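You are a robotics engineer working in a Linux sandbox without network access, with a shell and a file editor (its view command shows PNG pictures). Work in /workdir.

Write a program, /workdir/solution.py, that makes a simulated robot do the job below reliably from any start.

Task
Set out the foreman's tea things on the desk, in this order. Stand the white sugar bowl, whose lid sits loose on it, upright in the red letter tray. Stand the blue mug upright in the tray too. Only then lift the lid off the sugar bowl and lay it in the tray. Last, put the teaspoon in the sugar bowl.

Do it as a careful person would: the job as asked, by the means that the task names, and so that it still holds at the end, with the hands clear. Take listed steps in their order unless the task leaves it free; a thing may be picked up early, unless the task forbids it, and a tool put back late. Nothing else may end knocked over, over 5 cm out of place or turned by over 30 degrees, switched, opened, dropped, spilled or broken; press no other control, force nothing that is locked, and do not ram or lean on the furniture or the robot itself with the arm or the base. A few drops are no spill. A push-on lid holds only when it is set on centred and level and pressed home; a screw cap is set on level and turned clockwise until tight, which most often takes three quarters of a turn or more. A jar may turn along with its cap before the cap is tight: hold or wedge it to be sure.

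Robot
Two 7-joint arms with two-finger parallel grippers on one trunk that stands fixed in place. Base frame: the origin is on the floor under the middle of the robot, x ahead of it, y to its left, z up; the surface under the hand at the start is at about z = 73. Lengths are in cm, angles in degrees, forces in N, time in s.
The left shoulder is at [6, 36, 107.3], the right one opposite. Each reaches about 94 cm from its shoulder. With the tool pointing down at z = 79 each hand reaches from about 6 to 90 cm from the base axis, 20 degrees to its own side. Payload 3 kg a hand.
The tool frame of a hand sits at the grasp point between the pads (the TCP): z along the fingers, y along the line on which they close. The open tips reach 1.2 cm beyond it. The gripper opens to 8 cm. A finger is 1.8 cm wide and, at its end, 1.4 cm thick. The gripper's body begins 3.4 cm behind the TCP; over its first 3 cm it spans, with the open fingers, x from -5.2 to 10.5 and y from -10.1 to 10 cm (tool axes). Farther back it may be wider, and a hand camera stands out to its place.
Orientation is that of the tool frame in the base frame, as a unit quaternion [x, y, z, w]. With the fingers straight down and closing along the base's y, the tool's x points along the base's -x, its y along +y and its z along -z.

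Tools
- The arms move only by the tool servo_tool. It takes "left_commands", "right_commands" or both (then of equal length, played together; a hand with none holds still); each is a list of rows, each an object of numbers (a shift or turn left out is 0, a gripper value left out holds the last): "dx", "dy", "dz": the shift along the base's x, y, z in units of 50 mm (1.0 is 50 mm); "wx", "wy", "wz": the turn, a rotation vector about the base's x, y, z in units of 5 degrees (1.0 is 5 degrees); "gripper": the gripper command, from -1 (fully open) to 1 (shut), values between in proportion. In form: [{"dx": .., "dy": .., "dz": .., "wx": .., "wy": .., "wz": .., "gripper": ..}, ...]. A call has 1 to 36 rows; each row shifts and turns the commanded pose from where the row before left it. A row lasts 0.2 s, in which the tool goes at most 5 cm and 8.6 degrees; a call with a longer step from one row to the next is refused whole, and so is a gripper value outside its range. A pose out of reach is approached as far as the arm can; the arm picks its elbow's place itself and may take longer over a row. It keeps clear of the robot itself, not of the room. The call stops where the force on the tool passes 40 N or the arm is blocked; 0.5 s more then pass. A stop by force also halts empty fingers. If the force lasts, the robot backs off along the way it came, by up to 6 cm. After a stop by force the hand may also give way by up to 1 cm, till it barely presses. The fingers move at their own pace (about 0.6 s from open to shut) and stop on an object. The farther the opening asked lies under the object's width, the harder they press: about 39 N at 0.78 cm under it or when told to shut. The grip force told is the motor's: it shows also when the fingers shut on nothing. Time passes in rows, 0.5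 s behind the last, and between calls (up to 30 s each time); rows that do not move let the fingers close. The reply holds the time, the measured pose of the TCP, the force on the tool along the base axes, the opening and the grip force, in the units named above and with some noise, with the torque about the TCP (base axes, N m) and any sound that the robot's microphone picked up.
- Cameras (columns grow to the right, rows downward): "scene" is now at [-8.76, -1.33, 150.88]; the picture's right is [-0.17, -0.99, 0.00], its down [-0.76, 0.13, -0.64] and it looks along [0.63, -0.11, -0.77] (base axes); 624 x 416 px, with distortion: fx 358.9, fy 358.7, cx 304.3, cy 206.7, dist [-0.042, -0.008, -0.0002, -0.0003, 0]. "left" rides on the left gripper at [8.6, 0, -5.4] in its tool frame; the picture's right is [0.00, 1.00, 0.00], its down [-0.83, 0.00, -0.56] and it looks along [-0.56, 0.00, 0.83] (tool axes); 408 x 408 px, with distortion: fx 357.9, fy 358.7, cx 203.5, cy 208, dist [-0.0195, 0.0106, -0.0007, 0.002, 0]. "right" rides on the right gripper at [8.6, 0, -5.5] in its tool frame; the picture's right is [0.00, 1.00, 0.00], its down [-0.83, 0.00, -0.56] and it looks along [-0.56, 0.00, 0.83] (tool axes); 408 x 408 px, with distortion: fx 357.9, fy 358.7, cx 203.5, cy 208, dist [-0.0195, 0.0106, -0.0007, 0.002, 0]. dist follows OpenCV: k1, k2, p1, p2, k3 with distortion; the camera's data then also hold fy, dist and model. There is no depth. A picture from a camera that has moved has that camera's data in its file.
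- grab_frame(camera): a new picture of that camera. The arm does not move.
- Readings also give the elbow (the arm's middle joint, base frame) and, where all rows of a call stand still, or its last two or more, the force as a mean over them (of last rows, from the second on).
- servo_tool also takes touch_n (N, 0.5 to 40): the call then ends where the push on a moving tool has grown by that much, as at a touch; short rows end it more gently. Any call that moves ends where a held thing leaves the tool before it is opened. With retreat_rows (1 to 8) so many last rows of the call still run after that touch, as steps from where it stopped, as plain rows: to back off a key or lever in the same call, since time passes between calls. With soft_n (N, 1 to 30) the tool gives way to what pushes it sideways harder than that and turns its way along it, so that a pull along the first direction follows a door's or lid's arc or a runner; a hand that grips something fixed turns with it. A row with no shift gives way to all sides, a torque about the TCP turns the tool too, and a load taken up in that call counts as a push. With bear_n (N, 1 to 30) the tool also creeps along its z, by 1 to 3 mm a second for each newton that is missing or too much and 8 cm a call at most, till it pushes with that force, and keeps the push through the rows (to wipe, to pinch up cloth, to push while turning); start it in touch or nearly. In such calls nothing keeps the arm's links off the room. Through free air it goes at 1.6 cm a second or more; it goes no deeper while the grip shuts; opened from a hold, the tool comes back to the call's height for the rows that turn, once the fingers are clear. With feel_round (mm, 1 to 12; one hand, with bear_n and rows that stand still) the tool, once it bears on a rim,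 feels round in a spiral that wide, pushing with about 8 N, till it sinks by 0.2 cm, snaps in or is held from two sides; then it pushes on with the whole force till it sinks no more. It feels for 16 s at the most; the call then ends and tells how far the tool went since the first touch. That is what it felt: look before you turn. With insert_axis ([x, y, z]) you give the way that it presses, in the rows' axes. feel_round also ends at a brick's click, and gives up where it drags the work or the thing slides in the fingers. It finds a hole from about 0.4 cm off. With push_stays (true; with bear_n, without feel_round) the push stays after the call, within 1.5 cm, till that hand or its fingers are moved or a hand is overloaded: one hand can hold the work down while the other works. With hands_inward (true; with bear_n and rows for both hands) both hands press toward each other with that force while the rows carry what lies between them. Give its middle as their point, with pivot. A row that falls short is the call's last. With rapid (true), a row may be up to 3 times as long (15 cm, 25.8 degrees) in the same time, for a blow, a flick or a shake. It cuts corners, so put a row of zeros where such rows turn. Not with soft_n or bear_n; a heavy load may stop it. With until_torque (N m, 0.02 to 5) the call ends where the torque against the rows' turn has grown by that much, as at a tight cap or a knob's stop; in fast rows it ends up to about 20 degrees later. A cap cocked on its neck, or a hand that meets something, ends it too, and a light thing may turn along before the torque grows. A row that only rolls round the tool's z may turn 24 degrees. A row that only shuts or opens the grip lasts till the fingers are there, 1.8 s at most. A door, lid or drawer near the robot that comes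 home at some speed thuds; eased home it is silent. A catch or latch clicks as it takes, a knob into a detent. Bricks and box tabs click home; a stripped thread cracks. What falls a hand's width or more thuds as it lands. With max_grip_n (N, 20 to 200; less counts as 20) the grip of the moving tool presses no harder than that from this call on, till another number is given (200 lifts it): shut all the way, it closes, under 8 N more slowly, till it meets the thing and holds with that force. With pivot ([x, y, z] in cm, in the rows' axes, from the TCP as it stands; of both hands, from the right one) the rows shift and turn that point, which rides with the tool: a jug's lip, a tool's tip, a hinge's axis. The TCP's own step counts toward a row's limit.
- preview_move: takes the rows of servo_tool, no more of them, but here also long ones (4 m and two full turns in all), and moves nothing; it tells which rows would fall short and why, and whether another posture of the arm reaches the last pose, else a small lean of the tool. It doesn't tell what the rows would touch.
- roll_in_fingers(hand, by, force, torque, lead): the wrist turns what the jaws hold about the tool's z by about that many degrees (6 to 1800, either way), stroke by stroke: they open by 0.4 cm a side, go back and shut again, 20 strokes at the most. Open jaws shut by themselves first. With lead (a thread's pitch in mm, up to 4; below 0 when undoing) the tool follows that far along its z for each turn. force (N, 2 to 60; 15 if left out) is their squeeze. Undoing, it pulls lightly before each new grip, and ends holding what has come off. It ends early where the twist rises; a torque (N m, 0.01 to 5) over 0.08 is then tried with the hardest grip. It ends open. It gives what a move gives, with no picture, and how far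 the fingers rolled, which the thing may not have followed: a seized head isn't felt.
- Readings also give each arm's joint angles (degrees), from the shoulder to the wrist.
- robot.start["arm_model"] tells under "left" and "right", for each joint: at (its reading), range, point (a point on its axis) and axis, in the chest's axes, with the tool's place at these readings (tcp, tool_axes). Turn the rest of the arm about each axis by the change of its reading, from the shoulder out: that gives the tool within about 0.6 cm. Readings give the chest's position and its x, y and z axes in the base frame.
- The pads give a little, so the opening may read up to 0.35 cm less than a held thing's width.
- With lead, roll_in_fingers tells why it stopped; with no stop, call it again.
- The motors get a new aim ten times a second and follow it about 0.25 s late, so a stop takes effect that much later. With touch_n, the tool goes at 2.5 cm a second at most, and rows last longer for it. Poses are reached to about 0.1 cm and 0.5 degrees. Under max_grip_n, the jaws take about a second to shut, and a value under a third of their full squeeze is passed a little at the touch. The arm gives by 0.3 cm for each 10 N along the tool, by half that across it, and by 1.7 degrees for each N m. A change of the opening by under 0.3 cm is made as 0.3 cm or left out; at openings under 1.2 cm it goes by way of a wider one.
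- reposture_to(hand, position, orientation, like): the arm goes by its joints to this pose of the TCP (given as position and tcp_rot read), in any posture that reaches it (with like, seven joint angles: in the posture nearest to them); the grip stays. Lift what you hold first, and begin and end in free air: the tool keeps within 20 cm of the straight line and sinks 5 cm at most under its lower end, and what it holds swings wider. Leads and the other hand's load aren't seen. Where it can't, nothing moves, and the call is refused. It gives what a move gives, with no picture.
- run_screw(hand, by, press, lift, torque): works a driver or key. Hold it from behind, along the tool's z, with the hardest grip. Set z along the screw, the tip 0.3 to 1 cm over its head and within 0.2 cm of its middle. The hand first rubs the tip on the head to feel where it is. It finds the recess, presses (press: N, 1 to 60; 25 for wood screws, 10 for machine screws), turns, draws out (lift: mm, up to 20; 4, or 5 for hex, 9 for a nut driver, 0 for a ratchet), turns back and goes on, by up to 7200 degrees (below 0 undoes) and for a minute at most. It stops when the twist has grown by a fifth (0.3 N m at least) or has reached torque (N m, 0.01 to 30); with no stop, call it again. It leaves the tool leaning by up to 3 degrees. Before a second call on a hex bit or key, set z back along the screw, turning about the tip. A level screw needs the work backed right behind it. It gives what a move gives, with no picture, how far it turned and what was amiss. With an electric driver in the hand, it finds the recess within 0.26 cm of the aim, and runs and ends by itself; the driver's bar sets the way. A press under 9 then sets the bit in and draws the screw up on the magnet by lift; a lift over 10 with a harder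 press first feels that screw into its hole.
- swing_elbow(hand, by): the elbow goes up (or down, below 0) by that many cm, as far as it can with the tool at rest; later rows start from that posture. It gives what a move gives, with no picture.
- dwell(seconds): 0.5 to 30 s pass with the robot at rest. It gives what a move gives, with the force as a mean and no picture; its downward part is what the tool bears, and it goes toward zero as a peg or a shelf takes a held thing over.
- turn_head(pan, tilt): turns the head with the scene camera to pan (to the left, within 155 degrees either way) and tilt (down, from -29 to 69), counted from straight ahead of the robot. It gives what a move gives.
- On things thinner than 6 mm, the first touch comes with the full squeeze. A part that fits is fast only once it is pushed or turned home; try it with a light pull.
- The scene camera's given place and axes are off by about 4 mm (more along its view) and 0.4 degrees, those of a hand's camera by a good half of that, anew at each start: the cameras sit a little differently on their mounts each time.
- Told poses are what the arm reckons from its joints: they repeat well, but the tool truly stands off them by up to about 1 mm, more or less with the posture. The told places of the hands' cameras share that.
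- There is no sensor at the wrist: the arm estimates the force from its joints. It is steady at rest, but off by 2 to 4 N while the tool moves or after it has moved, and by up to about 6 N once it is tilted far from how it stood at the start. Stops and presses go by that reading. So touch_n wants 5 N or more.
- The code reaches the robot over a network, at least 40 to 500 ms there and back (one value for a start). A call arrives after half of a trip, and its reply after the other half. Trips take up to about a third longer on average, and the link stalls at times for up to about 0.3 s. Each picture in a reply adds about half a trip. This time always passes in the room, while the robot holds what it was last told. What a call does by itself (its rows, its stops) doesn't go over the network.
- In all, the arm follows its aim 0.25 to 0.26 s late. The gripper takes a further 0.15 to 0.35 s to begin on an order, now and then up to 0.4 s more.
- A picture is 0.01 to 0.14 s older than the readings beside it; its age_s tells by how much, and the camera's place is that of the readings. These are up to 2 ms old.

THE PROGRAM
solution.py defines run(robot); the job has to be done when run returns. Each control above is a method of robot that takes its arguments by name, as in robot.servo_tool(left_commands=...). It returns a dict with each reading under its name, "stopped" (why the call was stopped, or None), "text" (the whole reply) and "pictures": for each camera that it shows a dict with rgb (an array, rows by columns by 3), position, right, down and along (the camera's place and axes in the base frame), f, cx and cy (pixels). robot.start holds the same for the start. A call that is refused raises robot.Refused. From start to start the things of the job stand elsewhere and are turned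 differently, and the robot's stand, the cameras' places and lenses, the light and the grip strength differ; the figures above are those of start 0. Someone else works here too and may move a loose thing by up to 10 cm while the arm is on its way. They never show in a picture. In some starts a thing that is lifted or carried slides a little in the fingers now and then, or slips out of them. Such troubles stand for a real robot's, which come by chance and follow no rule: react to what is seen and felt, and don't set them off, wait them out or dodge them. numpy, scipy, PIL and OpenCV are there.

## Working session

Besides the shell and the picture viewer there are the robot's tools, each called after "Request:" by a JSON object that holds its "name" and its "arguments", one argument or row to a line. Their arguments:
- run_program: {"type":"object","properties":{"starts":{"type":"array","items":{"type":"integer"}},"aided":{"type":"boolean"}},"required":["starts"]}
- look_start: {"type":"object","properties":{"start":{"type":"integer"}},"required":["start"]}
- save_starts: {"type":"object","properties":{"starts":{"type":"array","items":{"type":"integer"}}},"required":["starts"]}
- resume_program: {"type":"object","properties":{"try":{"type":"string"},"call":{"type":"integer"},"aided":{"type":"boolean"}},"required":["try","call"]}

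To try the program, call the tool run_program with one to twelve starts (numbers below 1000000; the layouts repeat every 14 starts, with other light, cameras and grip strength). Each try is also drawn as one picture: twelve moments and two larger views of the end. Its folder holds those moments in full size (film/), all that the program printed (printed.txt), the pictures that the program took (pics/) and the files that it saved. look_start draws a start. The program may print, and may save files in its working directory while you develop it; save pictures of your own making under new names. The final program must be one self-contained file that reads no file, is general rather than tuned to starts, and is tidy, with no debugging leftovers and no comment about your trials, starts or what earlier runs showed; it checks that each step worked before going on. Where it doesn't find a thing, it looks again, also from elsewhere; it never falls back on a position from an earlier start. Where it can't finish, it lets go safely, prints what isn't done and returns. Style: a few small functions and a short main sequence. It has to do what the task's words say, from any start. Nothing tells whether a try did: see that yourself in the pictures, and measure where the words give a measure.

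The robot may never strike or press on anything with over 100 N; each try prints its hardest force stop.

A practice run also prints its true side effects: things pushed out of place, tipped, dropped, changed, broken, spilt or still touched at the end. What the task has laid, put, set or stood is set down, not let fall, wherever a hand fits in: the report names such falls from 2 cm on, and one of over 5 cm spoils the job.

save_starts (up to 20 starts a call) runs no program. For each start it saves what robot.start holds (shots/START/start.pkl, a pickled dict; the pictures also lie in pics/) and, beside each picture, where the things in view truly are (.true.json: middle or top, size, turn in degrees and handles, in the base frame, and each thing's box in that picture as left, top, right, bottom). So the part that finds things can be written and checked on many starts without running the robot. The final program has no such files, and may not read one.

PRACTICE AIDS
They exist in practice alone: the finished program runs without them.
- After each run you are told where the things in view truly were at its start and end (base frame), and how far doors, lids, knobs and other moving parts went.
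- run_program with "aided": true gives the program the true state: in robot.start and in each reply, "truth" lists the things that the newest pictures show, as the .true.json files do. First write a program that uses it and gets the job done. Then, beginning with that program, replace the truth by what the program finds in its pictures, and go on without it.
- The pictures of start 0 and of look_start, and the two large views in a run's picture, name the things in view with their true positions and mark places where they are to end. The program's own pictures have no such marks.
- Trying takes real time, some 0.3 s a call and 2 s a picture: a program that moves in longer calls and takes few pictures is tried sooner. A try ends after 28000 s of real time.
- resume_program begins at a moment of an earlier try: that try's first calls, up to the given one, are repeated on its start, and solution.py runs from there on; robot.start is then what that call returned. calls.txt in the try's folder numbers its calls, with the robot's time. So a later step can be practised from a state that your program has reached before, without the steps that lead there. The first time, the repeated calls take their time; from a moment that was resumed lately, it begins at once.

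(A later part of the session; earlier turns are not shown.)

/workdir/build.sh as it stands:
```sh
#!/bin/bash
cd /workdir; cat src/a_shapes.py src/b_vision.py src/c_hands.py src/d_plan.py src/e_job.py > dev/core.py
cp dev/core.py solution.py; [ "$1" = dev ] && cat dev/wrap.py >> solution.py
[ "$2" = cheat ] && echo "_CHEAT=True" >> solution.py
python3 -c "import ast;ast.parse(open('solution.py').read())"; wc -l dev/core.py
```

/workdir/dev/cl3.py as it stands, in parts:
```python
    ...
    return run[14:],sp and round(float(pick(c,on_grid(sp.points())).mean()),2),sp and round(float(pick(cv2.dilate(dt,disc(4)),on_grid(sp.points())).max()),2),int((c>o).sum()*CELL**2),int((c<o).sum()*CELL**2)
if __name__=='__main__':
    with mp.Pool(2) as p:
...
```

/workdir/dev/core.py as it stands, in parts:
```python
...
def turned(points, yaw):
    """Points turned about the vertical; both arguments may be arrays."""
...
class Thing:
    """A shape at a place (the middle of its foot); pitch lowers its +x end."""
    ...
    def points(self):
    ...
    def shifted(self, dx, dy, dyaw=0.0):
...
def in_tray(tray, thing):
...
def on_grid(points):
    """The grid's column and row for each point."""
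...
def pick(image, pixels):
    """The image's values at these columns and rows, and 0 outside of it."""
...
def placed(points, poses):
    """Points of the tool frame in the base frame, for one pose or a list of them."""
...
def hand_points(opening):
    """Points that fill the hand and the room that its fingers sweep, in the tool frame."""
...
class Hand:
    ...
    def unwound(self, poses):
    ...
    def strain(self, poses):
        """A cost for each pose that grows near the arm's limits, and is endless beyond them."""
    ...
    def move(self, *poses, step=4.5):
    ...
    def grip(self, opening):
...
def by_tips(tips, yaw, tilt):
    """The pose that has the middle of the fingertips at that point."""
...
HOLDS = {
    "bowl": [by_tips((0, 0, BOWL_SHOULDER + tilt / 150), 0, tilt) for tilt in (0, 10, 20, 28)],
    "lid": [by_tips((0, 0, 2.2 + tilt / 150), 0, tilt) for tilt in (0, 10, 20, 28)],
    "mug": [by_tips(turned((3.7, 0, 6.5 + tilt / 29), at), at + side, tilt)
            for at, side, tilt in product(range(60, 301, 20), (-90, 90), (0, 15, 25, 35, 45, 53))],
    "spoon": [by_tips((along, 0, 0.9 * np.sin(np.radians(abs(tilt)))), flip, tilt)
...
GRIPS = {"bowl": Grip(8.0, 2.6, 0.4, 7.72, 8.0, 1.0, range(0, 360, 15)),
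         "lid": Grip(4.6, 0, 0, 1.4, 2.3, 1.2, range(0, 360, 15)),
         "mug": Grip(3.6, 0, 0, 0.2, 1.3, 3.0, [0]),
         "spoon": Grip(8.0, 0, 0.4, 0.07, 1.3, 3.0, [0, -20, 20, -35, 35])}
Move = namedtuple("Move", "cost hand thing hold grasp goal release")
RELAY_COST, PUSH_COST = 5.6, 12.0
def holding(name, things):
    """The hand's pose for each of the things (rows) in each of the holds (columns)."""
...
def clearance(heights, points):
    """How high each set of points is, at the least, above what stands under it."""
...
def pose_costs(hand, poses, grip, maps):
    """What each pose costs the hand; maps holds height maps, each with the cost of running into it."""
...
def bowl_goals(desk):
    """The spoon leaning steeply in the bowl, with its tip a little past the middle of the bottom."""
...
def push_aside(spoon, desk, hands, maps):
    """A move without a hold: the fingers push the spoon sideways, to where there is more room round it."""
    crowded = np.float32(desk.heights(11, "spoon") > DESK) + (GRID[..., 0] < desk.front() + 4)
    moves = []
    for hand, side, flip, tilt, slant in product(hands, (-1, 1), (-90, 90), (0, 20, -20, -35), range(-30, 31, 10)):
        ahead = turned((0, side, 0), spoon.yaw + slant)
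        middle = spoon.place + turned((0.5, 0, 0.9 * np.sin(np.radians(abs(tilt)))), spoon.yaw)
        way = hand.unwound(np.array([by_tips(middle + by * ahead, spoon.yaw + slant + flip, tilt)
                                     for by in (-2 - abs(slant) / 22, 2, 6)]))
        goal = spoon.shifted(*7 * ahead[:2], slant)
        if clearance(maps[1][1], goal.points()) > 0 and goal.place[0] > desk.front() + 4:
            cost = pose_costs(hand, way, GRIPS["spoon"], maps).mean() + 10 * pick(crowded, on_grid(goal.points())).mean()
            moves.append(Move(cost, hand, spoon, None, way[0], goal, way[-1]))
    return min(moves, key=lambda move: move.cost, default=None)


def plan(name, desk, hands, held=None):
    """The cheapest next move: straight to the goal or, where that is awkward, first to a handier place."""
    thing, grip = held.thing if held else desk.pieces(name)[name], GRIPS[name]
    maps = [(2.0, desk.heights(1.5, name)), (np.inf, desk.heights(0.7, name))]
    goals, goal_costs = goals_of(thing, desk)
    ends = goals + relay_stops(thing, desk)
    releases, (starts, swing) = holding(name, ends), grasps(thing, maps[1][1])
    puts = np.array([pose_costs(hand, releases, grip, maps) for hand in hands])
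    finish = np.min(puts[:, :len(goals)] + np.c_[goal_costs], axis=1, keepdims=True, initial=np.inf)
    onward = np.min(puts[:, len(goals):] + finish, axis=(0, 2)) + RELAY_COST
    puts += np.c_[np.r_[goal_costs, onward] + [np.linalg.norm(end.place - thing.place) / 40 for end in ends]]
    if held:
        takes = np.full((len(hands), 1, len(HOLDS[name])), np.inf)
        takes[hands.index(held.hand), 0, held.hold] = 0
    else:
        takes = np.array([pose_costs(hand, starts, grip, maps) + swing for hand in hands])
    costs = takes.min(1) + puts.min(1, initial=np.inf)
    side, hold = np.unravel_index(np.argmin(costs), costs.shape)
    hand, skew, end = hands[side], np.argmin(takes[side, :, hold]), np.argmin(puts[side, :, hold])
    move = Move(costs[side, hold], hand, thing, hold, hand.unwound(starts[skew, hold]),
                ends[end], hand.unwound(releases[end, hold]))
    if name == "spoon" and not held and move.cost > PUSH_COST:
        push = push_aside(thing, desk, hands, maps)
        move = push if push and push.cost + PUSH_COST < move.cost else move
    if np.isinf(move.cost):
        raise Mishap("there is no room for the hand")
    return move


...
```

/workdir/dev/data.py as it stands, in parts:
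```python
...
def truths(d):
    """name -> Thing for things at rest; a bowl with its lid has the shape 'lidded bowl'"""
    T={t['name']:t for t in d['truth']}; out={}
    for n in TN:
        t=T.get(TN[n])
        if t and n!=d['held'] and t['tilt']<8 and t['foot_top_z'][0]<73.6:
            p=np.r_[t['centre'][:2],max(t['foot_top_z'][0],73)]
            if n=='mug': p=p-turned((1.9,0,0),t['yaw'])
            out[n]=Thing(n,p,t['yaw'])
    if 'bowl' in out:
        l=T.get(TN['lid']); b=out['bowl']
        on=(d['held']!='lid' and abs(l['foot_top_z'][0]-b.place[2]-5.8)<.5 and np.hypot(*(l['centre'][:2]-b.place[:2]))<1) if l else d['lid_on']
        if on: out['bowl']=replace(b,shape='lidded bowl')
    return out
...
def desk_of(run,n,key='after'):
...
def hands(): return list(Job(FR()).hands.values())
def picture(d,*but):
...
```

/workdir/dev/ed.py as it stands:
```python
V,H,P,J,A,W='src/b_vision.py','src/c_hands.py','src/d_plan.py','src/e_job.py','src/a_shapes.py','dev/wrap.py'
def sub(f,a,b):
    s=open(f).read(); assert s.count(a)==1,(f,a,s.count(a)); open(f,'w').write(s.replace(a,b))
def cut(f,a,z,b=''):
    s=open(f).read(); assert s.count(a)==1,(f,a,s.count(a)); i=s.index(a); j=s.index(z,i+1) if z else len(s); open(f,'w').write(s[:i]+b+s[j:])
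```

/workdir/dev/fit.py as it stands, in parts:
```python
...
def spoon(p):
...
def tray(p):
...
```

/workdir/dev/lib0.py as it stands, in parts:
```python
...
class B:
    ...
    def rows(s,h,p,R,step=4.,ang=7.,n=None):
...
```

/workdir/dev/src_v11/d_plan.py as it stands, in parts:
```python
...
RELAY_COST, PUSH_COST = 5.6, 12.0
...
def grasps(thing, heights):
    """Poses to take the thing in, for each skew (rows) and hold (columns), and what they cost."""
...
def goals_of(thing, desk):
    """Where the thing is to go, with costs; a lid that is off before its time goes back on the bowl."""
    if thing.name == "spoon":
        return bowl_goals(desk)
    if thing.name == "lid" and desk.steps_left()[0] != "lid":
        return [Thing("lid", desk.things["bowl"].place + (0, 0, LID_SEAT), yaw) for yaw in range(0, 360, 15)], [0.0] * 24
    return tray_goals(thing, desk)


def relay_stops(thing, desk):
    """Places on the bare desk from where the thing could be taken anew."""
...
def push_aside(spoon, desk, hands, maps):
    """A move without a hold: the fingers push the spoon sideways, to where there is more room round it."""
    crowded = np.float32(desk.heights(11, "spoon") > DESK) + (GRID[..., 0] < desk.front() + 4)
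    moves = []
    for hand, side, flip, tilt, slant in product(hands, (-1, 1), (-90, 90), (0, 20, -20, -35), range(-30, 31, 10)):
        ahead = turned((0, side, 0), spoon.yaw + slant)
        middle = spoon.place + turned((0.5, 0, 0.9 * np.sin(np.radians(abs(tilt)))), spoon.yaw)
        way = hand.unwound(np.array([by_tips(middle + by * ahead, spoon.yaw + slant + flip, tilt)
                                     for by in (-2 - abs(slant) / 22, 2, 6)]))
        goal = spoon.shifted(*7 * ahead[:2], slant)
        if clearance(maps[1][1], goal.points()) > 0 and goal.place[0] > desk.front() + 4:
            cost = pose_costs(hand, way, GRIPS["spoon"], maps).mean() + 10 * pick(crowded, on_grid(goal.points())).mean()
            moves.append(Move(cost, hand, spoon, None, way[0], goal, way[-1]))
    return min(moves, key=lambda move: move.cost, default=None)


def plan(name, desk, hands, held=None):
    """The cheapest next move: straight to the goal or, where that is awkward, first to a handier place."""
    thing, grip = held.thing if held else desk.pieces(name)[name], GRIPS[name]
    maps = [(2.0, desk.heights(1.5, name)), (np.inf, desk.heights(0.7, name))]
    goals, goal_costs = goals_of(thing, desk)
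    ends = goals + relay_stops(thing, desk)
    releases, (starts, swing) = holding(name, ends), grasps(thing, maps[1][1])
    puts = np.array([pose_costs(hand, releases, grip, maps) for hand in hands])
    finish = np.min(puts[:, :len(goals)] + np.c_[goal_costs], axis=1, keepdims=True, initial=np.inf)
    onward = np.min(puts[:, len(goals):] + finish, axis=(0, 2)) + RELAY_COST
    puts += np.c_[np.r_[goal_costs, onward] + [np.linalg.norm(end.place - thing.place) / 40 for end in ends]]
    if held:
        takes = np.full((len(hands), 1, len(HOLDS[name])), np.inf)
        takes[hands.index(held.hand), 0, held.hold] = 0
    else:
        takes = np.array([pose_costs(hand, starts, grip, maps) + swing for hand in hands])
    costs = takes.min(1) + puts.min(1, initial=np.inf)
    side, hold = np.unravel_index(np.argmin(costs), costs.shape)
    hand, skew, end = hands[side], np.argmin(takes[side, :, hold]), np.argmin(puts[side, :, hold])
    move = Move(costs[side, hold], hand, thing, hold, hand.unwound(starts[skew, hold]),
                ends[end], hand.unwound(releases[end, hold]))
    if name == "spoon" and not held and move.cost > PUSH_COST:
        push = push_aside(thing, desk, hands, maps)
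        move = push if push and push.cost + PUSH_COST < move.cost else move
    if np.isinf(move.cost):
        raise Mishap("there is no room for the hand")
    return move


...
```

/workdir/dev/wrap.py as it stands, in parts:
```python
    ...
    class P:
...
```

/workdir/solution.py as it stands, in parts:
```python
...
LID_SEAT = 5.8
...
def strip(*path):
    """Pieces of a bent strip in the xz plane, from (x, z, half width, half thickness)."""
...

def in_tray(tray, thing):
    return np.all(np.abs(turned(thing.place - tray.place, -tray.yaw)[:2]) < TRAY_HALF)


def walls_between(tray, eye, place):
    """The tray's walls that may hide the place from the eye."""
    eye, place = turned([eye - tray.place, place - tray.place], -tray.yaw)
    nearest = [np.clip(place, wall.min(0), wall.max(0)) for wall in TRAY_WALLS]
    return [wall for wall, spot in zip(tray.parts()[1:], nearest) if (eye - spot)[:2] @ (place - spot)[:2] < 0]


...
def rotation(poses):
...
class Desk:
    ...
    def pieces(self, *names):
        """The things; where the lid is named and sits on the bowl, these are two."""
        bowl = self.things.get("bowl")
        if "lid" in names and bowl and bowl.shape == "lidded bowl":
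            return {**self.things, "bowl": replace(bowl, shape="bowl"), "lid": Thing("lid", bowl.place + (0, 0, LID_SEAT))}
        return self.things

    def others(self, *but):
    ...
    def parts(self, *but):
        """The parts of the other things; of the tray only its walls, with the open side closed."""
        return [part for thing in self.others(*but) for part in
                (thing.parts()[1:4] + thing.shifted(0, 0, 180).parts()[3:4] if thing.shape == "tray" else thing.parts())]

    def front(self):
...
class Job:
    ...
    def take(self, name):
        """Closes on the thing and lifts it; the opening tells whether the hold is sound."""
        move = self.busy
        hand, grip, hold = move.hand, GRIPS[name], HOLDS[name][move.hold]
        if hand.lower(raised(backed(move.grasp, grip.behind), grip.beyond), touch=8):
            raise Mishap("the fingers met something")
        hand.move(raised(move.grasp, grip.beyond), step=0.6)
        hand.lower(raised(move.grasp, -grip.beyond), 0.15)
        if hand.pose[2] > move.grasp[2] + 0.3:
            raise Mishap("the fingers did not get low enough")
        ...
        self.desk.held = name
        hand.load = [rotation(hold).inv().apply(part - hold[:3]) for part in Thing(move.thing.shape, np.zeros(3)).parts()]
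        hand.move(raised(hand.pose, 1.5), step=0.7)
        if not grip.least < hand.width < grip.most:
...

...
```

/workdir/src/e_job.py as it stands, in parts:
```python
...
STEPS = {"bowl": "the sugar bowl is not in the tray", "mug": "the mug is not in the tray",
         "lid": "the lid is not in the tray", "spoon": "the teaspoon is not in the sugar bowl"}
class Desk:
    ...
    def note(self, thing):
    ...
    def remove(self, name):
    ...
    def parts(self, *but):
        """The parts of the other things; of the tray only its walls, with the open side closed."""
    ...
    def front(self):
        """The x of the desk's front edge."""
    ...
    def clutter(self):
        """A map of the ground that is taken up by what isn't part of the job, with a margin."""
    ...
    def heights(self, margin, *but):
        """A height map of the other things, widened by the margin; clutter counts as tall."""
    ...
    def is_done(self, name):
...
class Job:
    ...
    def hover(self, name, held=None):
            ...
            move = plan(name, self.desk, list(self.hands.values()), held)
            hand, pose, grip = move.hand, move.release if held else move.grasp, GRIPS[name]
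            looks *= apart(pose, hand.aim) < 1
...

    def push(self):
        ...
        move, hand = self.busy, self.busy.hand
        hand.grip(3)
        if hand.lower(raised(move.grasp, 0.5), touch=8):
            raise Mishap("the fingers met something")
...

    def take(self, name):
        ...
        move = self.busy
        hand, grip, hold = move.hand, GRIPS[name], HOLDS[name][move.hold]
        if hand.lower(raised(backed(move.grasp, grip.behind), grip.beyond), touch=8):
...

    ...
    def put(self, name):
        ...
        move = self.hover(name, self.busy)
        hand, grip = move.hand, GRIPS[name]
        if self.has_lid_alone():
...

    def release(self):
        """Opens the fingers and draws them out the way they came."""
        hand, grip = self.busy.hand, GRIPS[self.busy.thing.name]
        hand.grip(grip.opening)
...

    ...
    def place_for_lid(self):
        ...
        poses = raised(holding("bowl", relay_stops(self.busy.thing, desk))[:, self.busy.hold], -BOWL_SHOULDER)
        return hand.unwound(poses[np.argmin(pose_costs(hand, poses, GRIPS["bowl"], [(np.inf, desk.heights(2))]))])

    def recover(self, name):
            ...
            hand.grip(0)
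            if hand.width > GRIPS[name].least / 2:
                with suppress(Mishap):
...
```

```bash
cd /workdir/dev; cat > fuzz.py <<'E'
from data import *
import multiprocessing as mp
def layout(seed):
    r=np.random.default_rng(seed); s=int(r.integers(31,41)); d=desk_of(f'022_{s}',4); by=d.things['bowl'].place[1]; cl=d.clutter()
    while True:
        d.things={}
        def put(make,gap):
            for _ in range(200):
                t=make(); P=t.points(); H=d.heights(gap)
                dense=np.vstack([np.linspace(p[i],p[-1-i],10) for p in t.parts() for i in range(len(p)//2)])
                if 'tray' in d.things and in_tray(d.things['tray'],t): continue
                if pick(H,on_grid(dense)).max()<73 and P[:,0].min()>d.front()+(-1 if t.name=='tray' else .5): d.note(t); return True
            return False
        ok=put(lambda:Thing('tray',np.array([r.uniform(66,74),r.uniform(-42,-12),73]),r.choice([r.uniform(-32,32),180+r.uniform(-32,32),90+r.uniform(-10,10)])),0.3)
        def bowl():
            a=r.uniform(0,6.28); m=r.choice([0,0,r.uniform(4,10)]); return Thing('lidded bowl',np.array([73+m*np.cos(a),by+m*np.sin(a),73]))
        ok=ok and put(bowl,2) and put(lambda:Thing('mug',np.array([r.uniform(59,95),r.uniform(by-5,by+42),73]),r.uniform(0,360)),1.5) and put(lambda:Thing('spoon',np.array([r.uniform(58,90),r.uniform(by-8,by+38),73]),r.uniform(0,360)),1.5)
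        if ok: return d
def sim(seed,verbose=False):
    d=layout(seed); H=hands(); out=[]; desc={k:(*t.place[:2].round(0).tolist(),round(float(t.yaw))) for k,t in d.things.items()}
    for name in STEPS:
        for k in range(5):
            try: m=plan(name,d,H)
            except Mishap as e: return seed,'FAIL '+name,out,desc
            out.append(name[0]+('P' if m.hold is None else '')+m.hand.name[0]+f'{m.cost:.0f}')
            if verbose: print(out[-1],np.round(m.grasp[:5]),np.round(m.release[:5]))
            d.remove(name); d.note(m.goal)
            if d.is_done(name): break
        else: return seed,'LOOP '+name,out,desc
    return seed,'ok',out,desc
if __name__=='__main__':
    with mp.Pool(2) as p: R=p.map(sim,range(int(sys.argv[1]),int(sys.argv[2])))
    print(Counter(r[1] for r in R),Counter(len(r[2]) for r in R))
    for r in R:
        if r[1]!='ok' or len(r[2])>6: print(*r)
E
time timeout 570 python3 fuzz.py 0 160
```

```text
Counter({'ok': 157, 'FAIL spoon': 3}) Counter({5: 67, 4: 47, 6: 36, 7: 7, 3: 2, 8: 1})
37 ok ['bl8', 'br2', 'ml9', 'mr2', 'lr1', 'sl10', 'sr5'] {'tray': (74.0, -40.0, 97), 'bowl': (73.0, 18.0, 0), 'mug': (84.0, 17.0, 102), 'spoon': (74.0, 34.0, 144)}
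43 ok ['bl7', 'br1', 'ml14', 'mr1', 'lr2', 'sl11', 'sr5'] {'tray': (72.0, -34.0, 177), 'bowl': (72.0, 19.0, 0), 'mug': (93.0, 48.0, 193), 'spoon': (74.0, 49.0, 214)}
45 FAIL spoon ['br3', 'ml6', 'lr0'] {'tray': (70.0, -19.0, 181), 'bowl': (73.0, 8.0, 0), 'mug': (83.0, 33.0, 302), 'spoon': (78.0, 2.0, 20)}
59 ok ['bl11', 'br1', 'ml14', 'mr1', 'lr1', 'sl10', 'sr4'] {'tray': (73.0, -38.0, 160), 'bowl': (83.0, 8.0, 0), 'mug': (93.0, 23.0, 254), 'spoon': (62.0, 23.0, 289)}
66 ok ['br4', 'ml12', 'mr2', 'lr1', 'sPl1', 'sl11', 'sr4'] {'tray': (73.0, -28.0, 90), 'bowl': (73.0, 8.0, 0), 'mug': (90.0, 49.0, 305), 'spoon': (84.0, 27.0, 249)}
72 FAIL spoon ['br3', 'ml6', 'mr2', 'lr1'] {'tray': (71.0, -40.0, -13), 'bowl': (73.0, 8.0, 0), 'mug': (77.0, 30.0, 278), 'spoon': (89.0, 5.0, 275)}
92 FAIL spoon ['br3', 'ml7', 'lr1'] {'tray': (70.0, -29.0, -3), 'bowl': (73.0, 8.0, 0), 'mug': (88.0, 50.0, 282), 'spoon': (90.0, 10.0, 254)}
95 ok ['br3', 'ml7', 'mr1', 'lr2', 'sPl2', 'sl11', 'sr5'] {'tray': (73.0, -35.0, 174), 'bowl': (73.0, 8.0, 0), 'mug': (69.0, 39.0, 131), 'spoon': (84.0, 26.0, 96)}
112 ok ['bl10', 'br1', 'ml16', 'mr1', 'lr1', 'sPl2', 'sl11', 'sr4'] {'tray': (73.0, -34.0, -12), 'bowl': (82.0, 11.0, 0), 'mug': (94.0, 32.0, 68), 'spoon': (84.0, 50.0, 275)}
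129 ok ['bl9', 'br1', 'ml13', 'mr1', 'lr2', 'sl10', 'sr4'] {'tray': (73.0, -31.0, 166), 'bowl': (80.0, 15.0, 0), 'mug': (93.0, 43.0, 283), 'spoon': (69.0, 14.0, 250)}
157 ok ['br7', 'ml7', 'mr1', 'lr2', 'sPl6', 'sl13', 'sr5'] {'tray': (73.0, -30.0, -19), 'bowl': (81.0, 4.0, 0), 'mug': (74.0, 39.0, 310), 'spoon': (89.0, 34.0, 282)}
real	4m51.603s
user	8m48.337s
sys	0m13.723s
```

```bash
cd /workdir; sed -i 's/(0, 20, -20, -35), range(-30, 31, 10))/(0, 20, -20, -35, -45), range(-30, 31, 10))/' src/d_plan.py; ./build.sh dev; cd dev; python3 - <<'E'
from fuzz import *
for s in (45,72,92): print(sim(s,True))
ims=[]
for s in (45,72,92):
    d=layout(s); ims.append(picture(d)[140:400,150:600])
cv2.imwrite('v.png',np.hstack(ims))
E
```

```text
1111 dev/core.py
br3 [73.  8. 79. 45. 20.] [ 65. -10.  80. 140.  20.]
ml6 [ 80.  30.  81. -48.  25.] [ 72. -11.  82. -50.  25.]
lr0 [ 65. -10.  83.  75.   0.] [ 67. -25.  77.  60.   0.]
(45, 'FAIL spoon', ['br3', 'ml6', 'lr0'], {'tray': (70.0, -19.0, 181), 'bowl': (73.0, 8.0, 0), 'mug': (83.0, 33.0, 302), 'spoon': (78.0, 2.0, 20)})
br3 [73.  8. 79. 45. 20.] [ 78. -33.  80.  40.  20.]
ml6 [ 74.  27.  81. -52.   0.] [ 61.   7.  81. -90.   0.]
mr2 [61.  7. 81. 90.  0.] [ 72. -48.  81.  30.   0.]
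lr1 [ 78. -32.  83.  45.   0.] [ 65. -37.  77.  20.   0.]
(72, 'FAIL spoon', ['br3', 'ml6', 'mr2', 'lr1'], {'tray': (71.0, -40.0, -13), 'bowl': (73.0, 8.0, 0), 'mug': (77.0, 30.0, 278), 'spoon': (89.0, 5.0, 275)})
br3 [73.  8. 79. 45. 20.] [ 75. -20.  80.  40.  20.]
ml7 [85. 53. 81. 32. 25.] [ 65. -16.  82. -10.  25.]
lr1 [ 76. -20.  83.  60.   0.] [ 76. -36.  77.  40.   0.]
(92, 'FAIL spoon', ['br3', 'ml7', 'lr1'], {'tray': (70.0, -29.0, -3), 'bowl': (73.0, 8.0, 0), 'mug': (88.0, 50.0, 282), 'spoon': (90.0, 10.0, 254)})
```

View /workdir/dev/v.png

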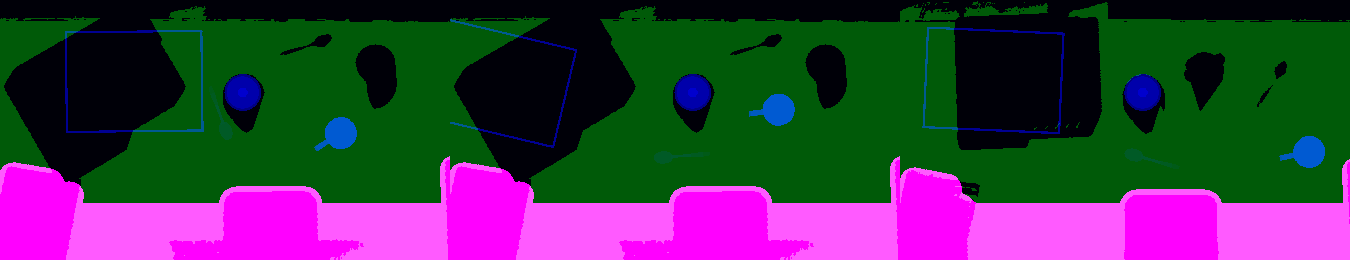

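```bash
cd /workdir; PYTHONPATH=dev python3 - <<'E'
from ed import *
sub(P,'(0, 20, -20, -35, -45), range','(0, 20, -20, -35), range')
sub(P,'"cost hand thing hold grasp goal release")','"cost hand thing grip hold grasp goal release")')
sub(P,'''    moves = []
    for hand, side, flip''','''    moves, grip = [], GRIPS["spoon"]._replace(opening=3.0)
    for hand, side, flip''')
sub(P,'''            cost = pose_costs(hand, way, GRIPS["spoon"], maps).mean() + 10 * pick(crowded, on_grid(goal.points())).mean()
            moves.append(Move(cost, hand, spoon, None, way[0], goal, way[-1]))''','''            cost = pose_costs(hand, way, grip, maps).mean() + 10 * pick(crowded, on_grid(goal.points())).mean()
            moves.append(Move(cost, hand, spoon, grip, None, way[0], goal, way[-1]))''')
sub(P,'move = Move(costs[side, hold], hand, thing, hold,','move = Move(costs[side, hold], hand, thing, grip, hold,')
sub(J,'hand, pose, grip = move.hand, move.release if held else move.grasp, GRIPS[name]','hand, pose, grip = move.hand, move.release if held else move.grasp, move.grip')
sub(J,'''        hand.grip(3)
''','')
sub(J,'hand, grip, hold = move.hand, GRIPS[name], HOLDS','hand, grip, hold = move.hand, move.grip, HOLDS')
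sub(J,'hand, grip = move.hand, GRIPS[name]','hand, grip = move.hand, move.grip')
sub(J,'hand, grip = self.busy.hand, GRIPS[self.busy.thing.name]','hand, grip = self.busy.hand, self.busy.grip')
sub(J,'pose_costs(hand, poses, GRIPS["bowl"], [','pose_costs(hand, poses, self.busy.grip, [')
sub(J,'hand.width > GRIPS[name].least / 2','hand.width > self.busy.grip.least / 2')
E
./build.sh dev; cd dev; cat > fuzz2.py <<'E'
from data import *
import multiprocessing as mp, fuzz
def layout(seed):
    r=np.random.default_rng(seed); s=27+seed%14; d=desk_of(('020' if s<=30 else '022')+f'_{s}',4)
    name=r.choice(['spoon','spoon','mug','bowl']); t0=d.things.pop(name); H=d.heights(0.8)
    while True:
        a=r.uniform(0,6.28); m=r.uniform(4,10); t=t0.shifted(m*np.cos(a),m*np.sin(a))
        dense=np.vstack([np.linspace(p[i],p[-1-i],10) for p in t.parts() for i in range(len(p)//2)])
        if pick(H,on_grid(dense)).max()<73 and t.points()[:,0].min()>d.front() and not in_tray(d.things['tray'],t): d.note(t); return d
fuzz.layout=layout
if __name__=='__main__':
    with mp.Pool(2) as p: R=p.map(fuzz.sim,range(int(sys.argv[1]),int(sys.argv[2])))
    print(Counter(r[1] for r in R),Counter(len(r[2]) for r in R))
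    for r in R:
        if r[1]!='ok' or len(r[2])>6: print(*r)
E
python3 -c "
from fuzz import *
print(sim(45,True))"; time timeout 560 python3 fuzz2.py 0 252
```

```text
1110 dev/core.py
br3 [73.  8. 79. 45. 20.] [ 65. -10.  80. 140.  20.]
ml6 [ 80.  30.  81. -48.  25.] [ 72. -11.  82. -50.  25.]
lr0 [ 65. -10.  83.  75.   0.] [ 67. -25.  77.  60.   0.]
(45, 'FAIL spoon', ['br3', 'ml6', 'lr0'], {'tray': (70.0, -19.0, 181), 'bowl': (73.0, 8.0, 0), 'mug': (83.0, 33.0, 302), 'spoon': (78.0, 2.0, 20)})
Counter({'ok': 247, 'FAIL spoon': 5}) Counter({5: 101, 4: 97, 6: 49, 3: 5})
34 FAIL spoon ['br2', 'mr2', 'lr2'] {'mug': (59.0, 10.0, 87), 'bowl': (73.0, 3.0, 0), 'tray': (74.0, -17.0, 88), 'spoon': (88.0, 5.0, 269)}
47 FAIL spoon ['bl2', 'ml11', 'lr1'] {'mug': (92.0, 23.0, 107), 'bowl': (73.0, 13.0, 0), 'tray': (71.0, -13.0, 84), 'spoon': (70.0, 5.0, 196)}
61 FAIL spoon ['bl2', 'ml11', 'lr1'] {'mug': (92.0, 23.0, 107), 'bowl': (73.0, 13.0, 0), 'tray': (71.0, -13.0, 84), 'spoon': (65.0, 5.0, 196)}
118 FAIL spoon ['br2', 'mr2', 'lr2'] {'mug': (59.0, 10.0, 87), 'bowl': (73.0, 3.0, 0), 'tray': (74.0, -17.0, 88), 'spoon': (89.0, 7.0, 269)}
202 FAIL spoon ['br2', 'mr2', 'lr2'] {'mug': (59.0, 10.0, 87), 'bowl': (73.0, 3.0, 0), 'tray': (74.0, -17.0, 88), 'spoon': (87.0, 4.0, 269)}
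real	5m44.291s
user	11m0.142s
sys	0m17.422s
```

```bash
cd /workdir/dev; cat > dbg.py <<'E'
from fuzz2 import *
def upto(seed):
    d=layout(seed); H=hands()
    for name in ('bowl','mug','lid'):
        while not d.is_done(name):
            m=plan(name,d,H); d.remove(name); d.note(m.goal)
    return d,H
if __name__=='__main__':
  ims=[]
  for s in (47,61,34,202):
    d,H=upto(s); pickle.dump(d,open(f'f{s}.pkl','wb')); ims.append(picture(d)[140:400,220:520]); spoon=d.things['spoon']; hs=d.heights(.7,'spoon'); grip=GRIPS['spoon']._replace(opening=3.); rows=[]
    print(s,'goals ok', [np.isfinite(pose_costs(h,holding('spoon',bowl_goals(d)[0]),GRIPS['spoon'],[(np.inf,hs)])).sum() for h in H])
    for hand, side, flip, tilt, slant in product(H, (-1, 1), (-90, 90), (0, 20, -20, -35,-45), range(-30, 31, 10)):
        ahead = turned((0, side, 0), spoon.yaw + slant)
        middle = spoon.place + turned((0.5, 0, 0.9 * np.sin(np.radians(abs(tilt)))), spoon.yaw)
        way = hand.unwound(np.array([by_tips(middle + by * ahead, spoon.yaw + slant + flip, tilt) for by in (-2 - abs(slant) / 22, 2, 6)]))
        goal = spoon.shifted(*7 * ahead[:2], slant)
        if clearance(hs, goal.points()) > 0:
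            c=clearance(hs,placed(hand_points(3),way)); rows.append((round(c.min(),1),hand.name,side,flip,tilt,slant,np.round(hand.strain(way).max(),1),np.round(way[0]).tolist()))
    for r in sorted(rows,key=lambda r:-r[0])[:5]: print('  ',*r)
  cv2.imwrite('v.png',np.hstack(ims))
E
python3 dbg.py
```

```text
47 goals ok [np.int64(67), np.int64(75)]
   0.6 left -1 -90 -35 -20 inf [69.0, 3.0, 74.0, 86.0, -35.0, 0.0]
   0.6 left -1 -90 -45 -20 inf [69.0, 3.0, 74.0, 86.0, -45.0, 0.0]
   0.6 left -1 -90 -45 -10 inf [70.0, 4.0, 74.0, 96.0, -45.0, 0.0]
   0.6 right -1 -90 -35 -20 inf [69.0, 3.0, 74.0, 86.0, -35.0, 0.0]
   0.6 right -1 -90 -45 -20 inf [69.0, 3.0, 74.0, 86.0, -45.0, 0.0]
61 goals ok [np.int64(67), np.int64(75)]
   0.6 left -1 -90 -45 -20 inf [65.0, 3.0, 74.0, 86.0, -45.0, 0.0]
   0.6 right -1 -90 -45 -20 inf [65.0, 3.0, 74.0, 86.0, -45.0, 0.0]
   -0.2 left -1 -90 -45 0 inf [65.0, 4.0, 74.0, 106.0, -45.0, 0.0]
   -0.2 right -1 -90 -45 0 inf [65.0, 4.0, 74.0, 106.0, -45.0, 0.0]
   -1.1 left -1 -90 -35 0 inf [65.0, 4.0, 74.0, 106.0, -35.0, 0.0]
34 goals ok [np.int64(39), np.int64(60)]
   -1.7 left -1 90 0 -10 inf [90.0, 4.0, 74.0, -11.0, 0.0, 0.0]
   -1.7 left -1 90 0 0 inf [90.0, 4.0, 74.0, -1.0, 0.0, 0.0]
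   -1.7 left -1 90 0 10 inf [90.0, 5.0, 74.0, 9.0, 0.0, 0.0]
   -1.7 right -1 90 0 -10 inf [90.0, 4.0, 74.0, -11.0, 0.0, 0.0]
   -1.7 right -1 90 0 0 inf [90.0, 4.0, 74.0, -1.0, 0.0, 0.0]
202 goals ok [np.int64(39), np.int64(60)]
   -1.7 left -1 90 0 -20 inf [90.0, 3.0, 74.0, -21.0, 0.0, 0.0]
   -1.7 left -1 90 0 -10 inf [89.0, 3.0, 74.0, -11.0, 0.0, 0.0]
   -1.7 left -1 90 0 0 inf [89.0, 4.0, 74.0, -1.0, 0.0, 0.0]
   -1.7 right -1 90 0 -20 inf [90.0, 3.0, 74.0, -21.0, 0.0, 0.0]
   -1.7 right -1 90 0 -10 inf [89.0, 3.0, 74.0, -11.0, 0.0, 0.0]
```

View /workdir/dev/v.png

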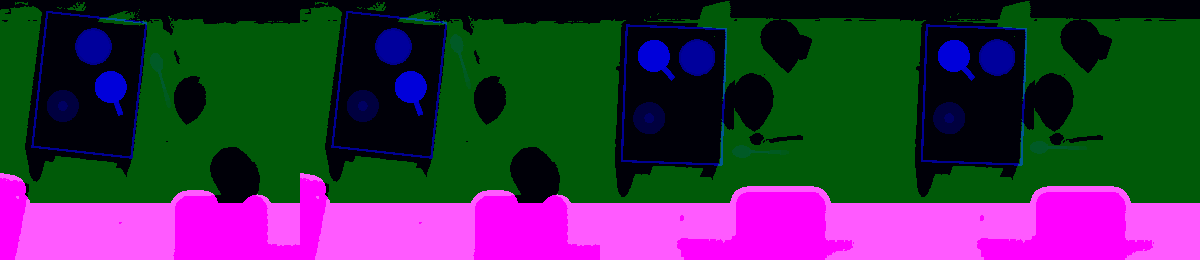

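```bash
cd /workdir; python3 - <<'E'
import glob,re,numpy as np
from collections import Counter
seen={}
for f in sorted(glob.glob('runs/0[12]*/log.txt')):
    s=int(f.split('start')[1][:-8]); L=open(f).read().splitlines()
    if any(l.startswith('FAULT') for l in L): continue
    seen.setdefault(s,[])
    for l in L:
        m=re.match(r'MOVED (\w+) \[(.*?)\] (\S+) -> \[(.*?)\] (\S+)',l)
        if m:
            a,b=np.array(eval(m[2])),np.array(eval(m[4]))
            if 3<np.linalg.norm((a-b)[:2])<11 and abs(a[2]-b[2])<.3 and m[1]!='lid':
                e=(m[1],a[:2].tolist(),b[:2].tolist(),round(float(m[5])-float(m[3])))
                if e not in seen[s]: seen[s].append(e)
print(len(seen))
for s in sorted(seen):
    if seen[s]: print(s,s%14,seen[s])
E
```

```text
39
0 0 [('bowl', [73.0, 3.0], [64.9, 2.8], 0), ('bowl', [64.9, 2.8], [72.8, 2.9], 0), ('bowl', [73.7, 3.3], [64.9, 2.8], 0), ('bowl', [72.8, 2.9], [64.9, 2.9], 0), ('bowl', [64.9, 2.9], [72.9, 3.0], 0), ('bowl', [72.9, 2.9], [64.8, 2.8], 0), ('bowl', [64.8, 2.8], [72.8, 2.9], 0), ('bowl', [72.9, 3.0], [64.9, 2.9], 0), ('bowl', [64.9, 2.9], [72.9, 2.9], 0), ('bowl', [72.8, 2.9], [64.7, 2.9], 0), ('bowl', [64.7, 2.9], [72.7, 2.9], 0), ('bowl', [72.7, 2.9], [64.8, 3.0], 0), ('bowl', [64.8, 3.0], [72.8, 3.0], 0), ('bowl', [72.9, 2.9], [64.7, 2.8], 0), ('bowl', [64.7, 2.8], [72.8, 2.9], 0), ('bowl', [64.8, 2.9], [72.8, 2.9], 0), ('bowl', [72.9, 3.0], [64.8, 2.9], 0), ('bowl', [64.9, 2.9], [72.8, 3.0], 0), ('bowl', [72.8, 1.7], [64.9, 2.9], 0), ('bowl', [72.9, 3.0], [64.8, 2.8], 0), ('bowl', [64.8, 2.8], [72.9, 2.9], 0), ('bowl', [73.0, 3.0], [65.0, 3.0], 0), ('bowl', [65.0, 3.0], [72.9, 2.9], 0)]
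3 3 [('bowl', [72.9, 3.0], [64.6, 2.9], 0), ('bowl', [64.6, 2.9], [72.6, 2.9], 0), ('bowl', [72.6, 2.9], [64.6, 3.0], 0), ('bowl', [64.6, 3.0], [72.6, 2.9], 0), ('bowl', [72.6, 3.0], [64.6, 3.0], 0), ('bowl', [64.6, 3.0], [72.6, 3.1], 0), ('bowl', [72.6, 3.2], [64.6, 2.9], 0), ('bowl', [64.6, 2.9], [72.6, 3.0], 0), ('bowl', [72.6, 3.0], [64.6, 2.9], 0), ('bowl', [64.6, 2.9], [72.7, 2.9], 0), ('bowl', [72.7, 3.0], [64.6, 3.0], 0), ('bowl', [64.6, 3.0], [72.6, 3.0], 0), ('bowl', [72.6, 3.0], [64.6, 3.0], 1), ('bowl', [64.6, 3.0], [72.6, 3.1], -1), ('bowl', [72.6, 3.1], [64.6, 2.9], 0), ('bowl', [72.6, 3.1], [64.6, 3.0], 0), ('bowl', [72.5, 3.0], [64.5, 3.0], 0), ('bowl', [64.5, 3.0], [72.6, 2.9], 0), ('bowl', [72.5, 3.0], [64.6, 3.0], 0), ('bowl', [64.6, 3.0], [72.7, 3.1], 0), ('bowl', [72.5, 3.2], [64.6, 3.0], 0), ('bowl', [64.6, 3.0], [72.5, 3.1], 0), ('bowl', [72.6, 3.1], [64.6, 3.1], 0), ('bowl', [64.6, 3.1], [72.6, 3.1], 0), ('bowl', [72.6, 3.1], [64.5, 2.9], 0), ('bowl', [64.5, 2.9], [72.5, 2.9], 0)]
4 4 [('bowl', [73.0, 13.0], [64.9, 13.2], 0), ('bowl', [64.9, 13.2], [72.8, 13.2], 0), ('bowl', [72.9, 13.3], [64.9, 13.3], 0), ('bowl', [64.9, 13.3], [72.9, 13.3], 0), ('bowl', [72.9, 13.3], [64.8, 13.3], 0), ('bowl', [64.8, 13.3], [72.8, 13.2], 0), ('bowl', [72.8, 13.3], [64.8, 13.2], 0), ('bowl', [64.8, 13.2], [72.8, 13.3], 0), ('bowl', [64.8, 13.3], [72.9, 13.2], 0), ('bowl', [72.9, 13.3], [64.8, 13.2], 0), ('bowl', [72.9, 13.3], [64.9, 13.2], 0), ('bowl', [64.9, 13.2], [72.9, 13.2], 0), ('bowl', [73.0, 13.3], [64.9, 13.3], 0), ('bowl', [64.9, 13.3], [72.8, 13.2], 0), ('bowl', [72.7, 13.4], [64.8, 13.2], 0), ('bowl', [64.8, 13.2], [72.9, 13.2], 0), ('bowl', [72.9, 13.3], [64.7, 13.3], 0), ('bowl', [64.7, 13.3], [72.7, 13.3], 0), ('bowl', [72.9, 13.4], [64.8, 13.2], 0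), ('bowl', [64.8, 13.2], [72.8, 13.2], 0), ('bowl', [73.1, 13.0], [65.0, 13.0], 0), ('bowl', [65.0, 13.0], [73.0, 13.1], 0), ('bowl', [73.0, 13.2], [64.9, 13.1], 0), ('bowl', [64.9, 13.1], [72.9, 13.2], 0), ('bowl', [64.9, 13.1], [72.9, 13.1], 0), ('bowl', [72.9, 13.1], [64.9, 13.2], 0), ('bowl', [64.9, 13.2], [72.9, 13.1], 0), ('bowl', [73.0, 13.2], [64.8, 13.2], 0), ('bowl', [64.8, 13.1], [72.8, 13.1], 0), ('bowl', [72.7, 13.2], [64.9, 13.2], 0), ('bowl', [73.2, 13.3], [65.2, 13.2], 0), ('bowl', [65.2, 13.2], [73.2, 13.2], 0), ('bowl', [73.0, 13.6], [64.8, 13.1], 0), ('bowl', [64.8, 13.1], [72.9, 13.2], 0), ('bowl', [72.9, 13.2], [64.9, 13.1], -3), ('bowl', [73.0, 13.1], [64.9, 13.1], 0), ('bowl', [73.0, 13.0], [68.7, 13.0], 7), ('spoon', [60.1, 8.6], [59.2, 14.6], 5)]
8 8 [('bowl', [72.9, 13.0], [65.1, 12.9], 0), ('bowl', [65.1, 12.9], [73.0, 12.8], 0), ('bowl', [65.0, 12.9], [73.0, 12.9], 0), ('bowl', [73.0, 12.8], [65.0, 12.9], 0), ('bowl', [65.0, 12.9], [73.0, 12.8], 0), ('bowl', [73.0, 12.8], [64.9, 12.9], 0), ('bowl', [64.9, 12.9], [73.0, 13.0], 0), ('bowl', [73.0, 12.9], [65.0, 12.9], 0), ('bowl', [65.0, 12.9], [73.0, 13.0], 0), ('bowl', [72.9, 12.9], [65.0, 12.9], 0), ('bowl', [72.9, 12.8], [65.1, 12.8], 0), ('bowl', [65.1, 12.8], [73.0, 12.9], 0), ('bowl', [73.0, 12.8], [65.0, 13.0], 0), ('bowl', [65.0, 13.0], [73.0, 13.0], 0), ('bowl', [65.0, 12.8], [73.0, 12.8], 0), ('bowl', [73.0, 12.7], [65.0, 12.9], 0), ('bowl', [73.0, 13.0], [65.1, 12.9], 0), ('bowl', [65.1, 12.9], [73.0, 12.9], 0), ('bowl', [73.0, 13.0], [64.9, 12.9], 0), ('bowl', [64.9, 12.9], [72.9, 13.0], 0), ('bowl', [73.0, 12.9], [65.0, 12.8], 0), ('bowl', [65.0, 12.8], [73.0, 12.9], -1), ('bowl', [72.8, 12.8], [64.9, 13.0], 0), ('bowl', [64.9, 13.0], [72.9, 13.0], 0), ('bowl', [73.1, 13.0], [65.0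, 12.8], 0), ('bowl', [72.5, 12.7], [64.9, 12.9], 1), ('bowl', [72.6, 13.0], [65.0, 12.8], 0), ('bowl', [65.0, 12.8], [73.0, 12.9], 0), ('bowl', [73.1, 13.0], [64.9, 12.9], 0), ('bowl', [64.9, 12.9], [73.0, 12.9], 0), ('bowl', [73.0, 13.0], [70.1, 14.1], -344)]
9 9 [('mug', [73.1, 19.7], [79.9, 19.3], 1)]
12 12 [('spoon', [61.4, 23.8], [64.7, 29.7], 2)]
15 1 [('mug', [76.1, 48.8], [76.3, 43.2], 0)]
16 2 [('mug', [88.1, 41.1], [83.1, 38.9], -3)]
18 4 [('spoon', [60.2, 8.1], [59.1, 14.1], 5), ('mug', [91.3, 24.2], [86.5, 21.1], 3), ('spoon', [60.2, 7.7], [60.3, 17.4], 0)]
19 5 [('mug', [59.6, 11.6], [62.3, 5.7], 0)]
20 6 [('mug', [67.3, 37.7], [68.3, 43.1], 2)]
23 9 [('spoon', [79.0, 34.8], [84.0, 34.9], 0), ('spoon', [84.7, 34.9], [88.7, 35.1], 0)]
24 10 [('mug', [92.3, 32.9], [94.8, 38.6], -1), ('mug', [94.8, 38.6], [96.0, 41.5], 1)]
30 2 [('spoon', [60.4, 47.1], [61.8, 41.1], 1)]
32 4 [('spoon', [60.2, 7.8], [60.5, 17.5], -1)]
39 11 [('spoon', [63.8, -0.1], [68.0, -3.2], 0)]
```

```bash
cd /workdir; ./build.sh; python3 - <<'E'
import ast,re
src=open('solution.py').read(); t=ast.parse(src)
names=[n.name for n in ast.walk(t) if isinstance(n,(ast.FunctionDef,ast.ClassDef))]
names+=[x.id for n in t.body if isinstance(n,ast.Assign) for x in ast.walk(n.targets[0]) if isinstance(x,ast.Name)]
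names+=[a.asname or a.name for n in t.body if isinstance(n,(ast.Import,ast.ImportFrom)) for a in n.names]
names+=[n.attr for n in ast.walk(t) if isinstance(n,ast.Attribute) and isinstance(n.ctx,ast.Store)]
print([n for n in set(names) if len(re.findall(r'\b'+n+r'\b',src))<2])
for f in ast.walk(t):
    if isinstance(f,ast.FunctionDef):
        st={n.id for n in ast.walk(f) if isinstance(n,ast.Name) and isinstance(n.ctx,ast.Store)}|{a.arg for a in f.args.args}
        ld={n.id for n in ast.walk(f) if isinstance(n,ast.Name) and isinstance(n.ctx,ast.Load)}
        if st-ld-{'_','self'}: print(f.name,st-ld)
        if f.end_lineno-f.lineno>19: print('long',f.name,f.end_lineno-f.lineno+1)
for i,l in enumerate(src.splitlines(),1):
    if len(l)>120: print(i,len(l),l.strip()[:70])
E
```

```text
1110 dev/core.py
['run']
long guesses 21
long plan 27
651 121 return [Thing("lid", desk.things["bowl"].place + (0, 0, LID_SEAT), yaw
769 123 return {**self.things, "bowl": replace(bowl, shape="bowl"), "lid": Thi
778 121 (thing.parts()[1:4] + thing.shifted(0, 0, 180).parts()[3:4] if thing.s
987 122 hand.load = [rotation(hold).inv().apply(part - hold[:3]) for part in T
```

```bash
cd /workdir; PYTHONPATH=dev python3 - <<'E'
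from ed import *
sub(P,'''        return [Thing("lid", desk.things["bowl"].place + (0, 0, LID_SEAT), yaw) for yaw in range(0, 360, 15)], [0.0] * 24
''','''        seats = [replace(lid_on(desk.things["bowl"]), yaw=yaw) for yaw in range(0, 360, 15)]
        return seats, [0.0] * len(seats)
''')
sub(A,'''def in_tray(tray, thing):''','''def lid_on(bowl):
    return Thing("lid", bowl.place + (0, 0, LID_SEAT))


def in_tray(tray, thing):''')
sub(J,'''"lid": Thing("lid", bowl.place + (0, 0, LID_SEAT))}''','''"lid": lid_on(bowl)}''')
sub(J,'''        """The parts of the other things; of the tray only its walls, with the open side closed."""
        return [part for thing in self.others(*but) for part in
                (thing.parts()[1:4] + thing.shifted(0, 0, 180).parts()[3:4] if thing.shape == "tray" else thing.parts())]
''','''        """The parts of the other things; of the tray only its walls."""
        return [part for thing in self.others(*but)
                for part in (closed_walls(thing) if thing.shape == "tray" else thing.parts())]
''')
sub(A,'''def walls_between(tray, eye, place):''','''def closed_walls(tray):
    """The tray's walls, with its open side taken as shut."""
    return tray.parts()[1:4] + tray.shifted(0, 0, 180).parts()[3:4]


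def walls_between(tray, eye, place):''')
sub(J,'''        hand.load = [rotation(hold).inv().apply(part - hold[:3]) for part in Thing(move.thing.shape, np.zeros(3)).parts()]
''','''        hand.load = [rotation(hold).inv().apply(part) for part in Thing(move.thing.shape, -hold[:3]).parts()]
''')
cut(P,'def plan(name, desk, hands, held=None):','    if held:\n        takes','''def releases_of(thing, desk, hands, maps):
    """Where the thing could be set down, the poses for that, and what each hand then pays up to the goal."""
    goals, goal_costs = goals_of(thing, desk)
    ends = goals + relay_stops(thing, desk)
    poses = holding(thing.name, ends)
    costs = np.array([pose_costs(hand, poses, GRIPS[thing.name], maps) for hand in hands])
    finish = np.min(costs[:, :len(goals)] + np.c_[goal_costs], axis=1, keepdims=True, initial=np.inf)
    onward = np.min(costs[:, len(goals):] + finish, axis=(0, 2)) + RELAY_COST
    lengths = np.array([np.linalg.norm(end.place - thing.place) for end in ends])
    return ends, poses, costs + np.c_[np.r_[goal_costs, onward] + lengths / 40]


def plan(name, desk, hands, held=None):
    """The cheapest next move: straight to the goal or, where that is awkward, first to a handier place."""
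    thing, grip = held.thing if held else desk.pieces(name)[name], GRIPS[name]
    maps = [(2.0, desk.heights(1.5, name)), (np.inf, desk.heights(0.7, name))]
    starts, swing = grasps(thing, maps[1][1])
    ends, releases, puts = releases_of(thing, desk, hands, maps)
''')
E
sed -n '/^def releases_of/,/^def hazard/p' src/d_plan.py; ./build.sh; awk 'length>120' solution.py; cd dev; python3 -c "
from fuzz import *
print(sim(37)); print(sim(66))"
```

```text
def releases_of(thing, desk, hands, maps):
    """Where the thing could be set down, the poses for that, and what each hand then pays up to the goal."""
    goals, goal_costs = goals_of(thing, desk)
    ends = goals + relay_stops(thing, desk)
    poses = holding(thing.name, ends)
    costs = np.array([pose_costs(hand, poses, GRIPS[thing.name], maps) for hand in hands])
    finish = np.min(costs[:, :len(goals)] + np.c_[goal_costs], axis=1, keepdims=True, initial=np.inf)
    onward = np.min(costs[:, len(goals):] + finish, axis=(0, 2)) + RELAY_COST
    lengths = np.array([np.linalg.norm(end.place - thing.place) for end in ends])
    return ends, poses, costs + np.c_[np.r_[goal_costs, onward] + lengths / 40]


def plan(name, desk, hands, held=None):
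    """The cheapest next move: straight to the goal or, where that is awkward, first to a handier place."""
    thing, grip = held.thing if held else desk.pieces(name)[name], GRIPS[name]
    maps = [(2.0, desk.heights(1.5, name)), (np.inf, desk.heights(0.7, name))]
    starts, swing = grasps(thing, maps[1][1])
    ends, releases, puts = releases_of(thing, desk, hands, maps)
    if held:
        takes = np.full((len(hands), 1, len(HOLDS[name])), np.inf)
        takes[hands.index(held.hand), 0, held.hold] = 0
    else:
        takes = np.array([pose_costs(hand, starts, grip, maps) + swing for hand in hands])
    costs = takes.min(1) + puts.min(1, initial=np.inf)
    side, hold = np.unravel_index(np.argmin(costs), costs.shape)
    hand, skew, end = hands[side], np.argmin(takes[side, :, hold]), np.argmin(puts[side, :, hold])
    move = Move(costs[side, hold], hand, thing, grip, hold, hand.unwound(starts[skew, hold]),
                ends[end], hand.unwound(releases[end, hold]))
    if name == "spoon" and not held and move.cost > PUSH_COST:
        push = push_aside(thing, desk, hands, maps)
        move = push if push and push.cost + PUSH_COST < move.cost else move
    if np.isinf(move.cost):
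        raise Mishap("there is no room for the hand")
    return move


def hazard(hand, way, heights, front):
1127 dev/core.py
(37, 'ok', ['bl8', 'br2', 'ml9', 'mr2', 'lr1', 'sl10', 'sr5'], {'tray': (74.0, -40.0, 97), 'bowl': (73.0, 18.0, 0), 'mug': (84.0, 17.0, 102), 'spoon': (74.0, 34.0, 144)})
(66, 'ok', ['br4', 'ml12', 'mr2', 'lr1', 'sPl1', 'sl11', 'sr4'], {'tray': (73.0, -28.0, 90), 'bowl': (73.0, 8.0, 0), 'mug': (90.0, 49.0, 305), 'spoon': (84.0, 27.0, 249)})
```

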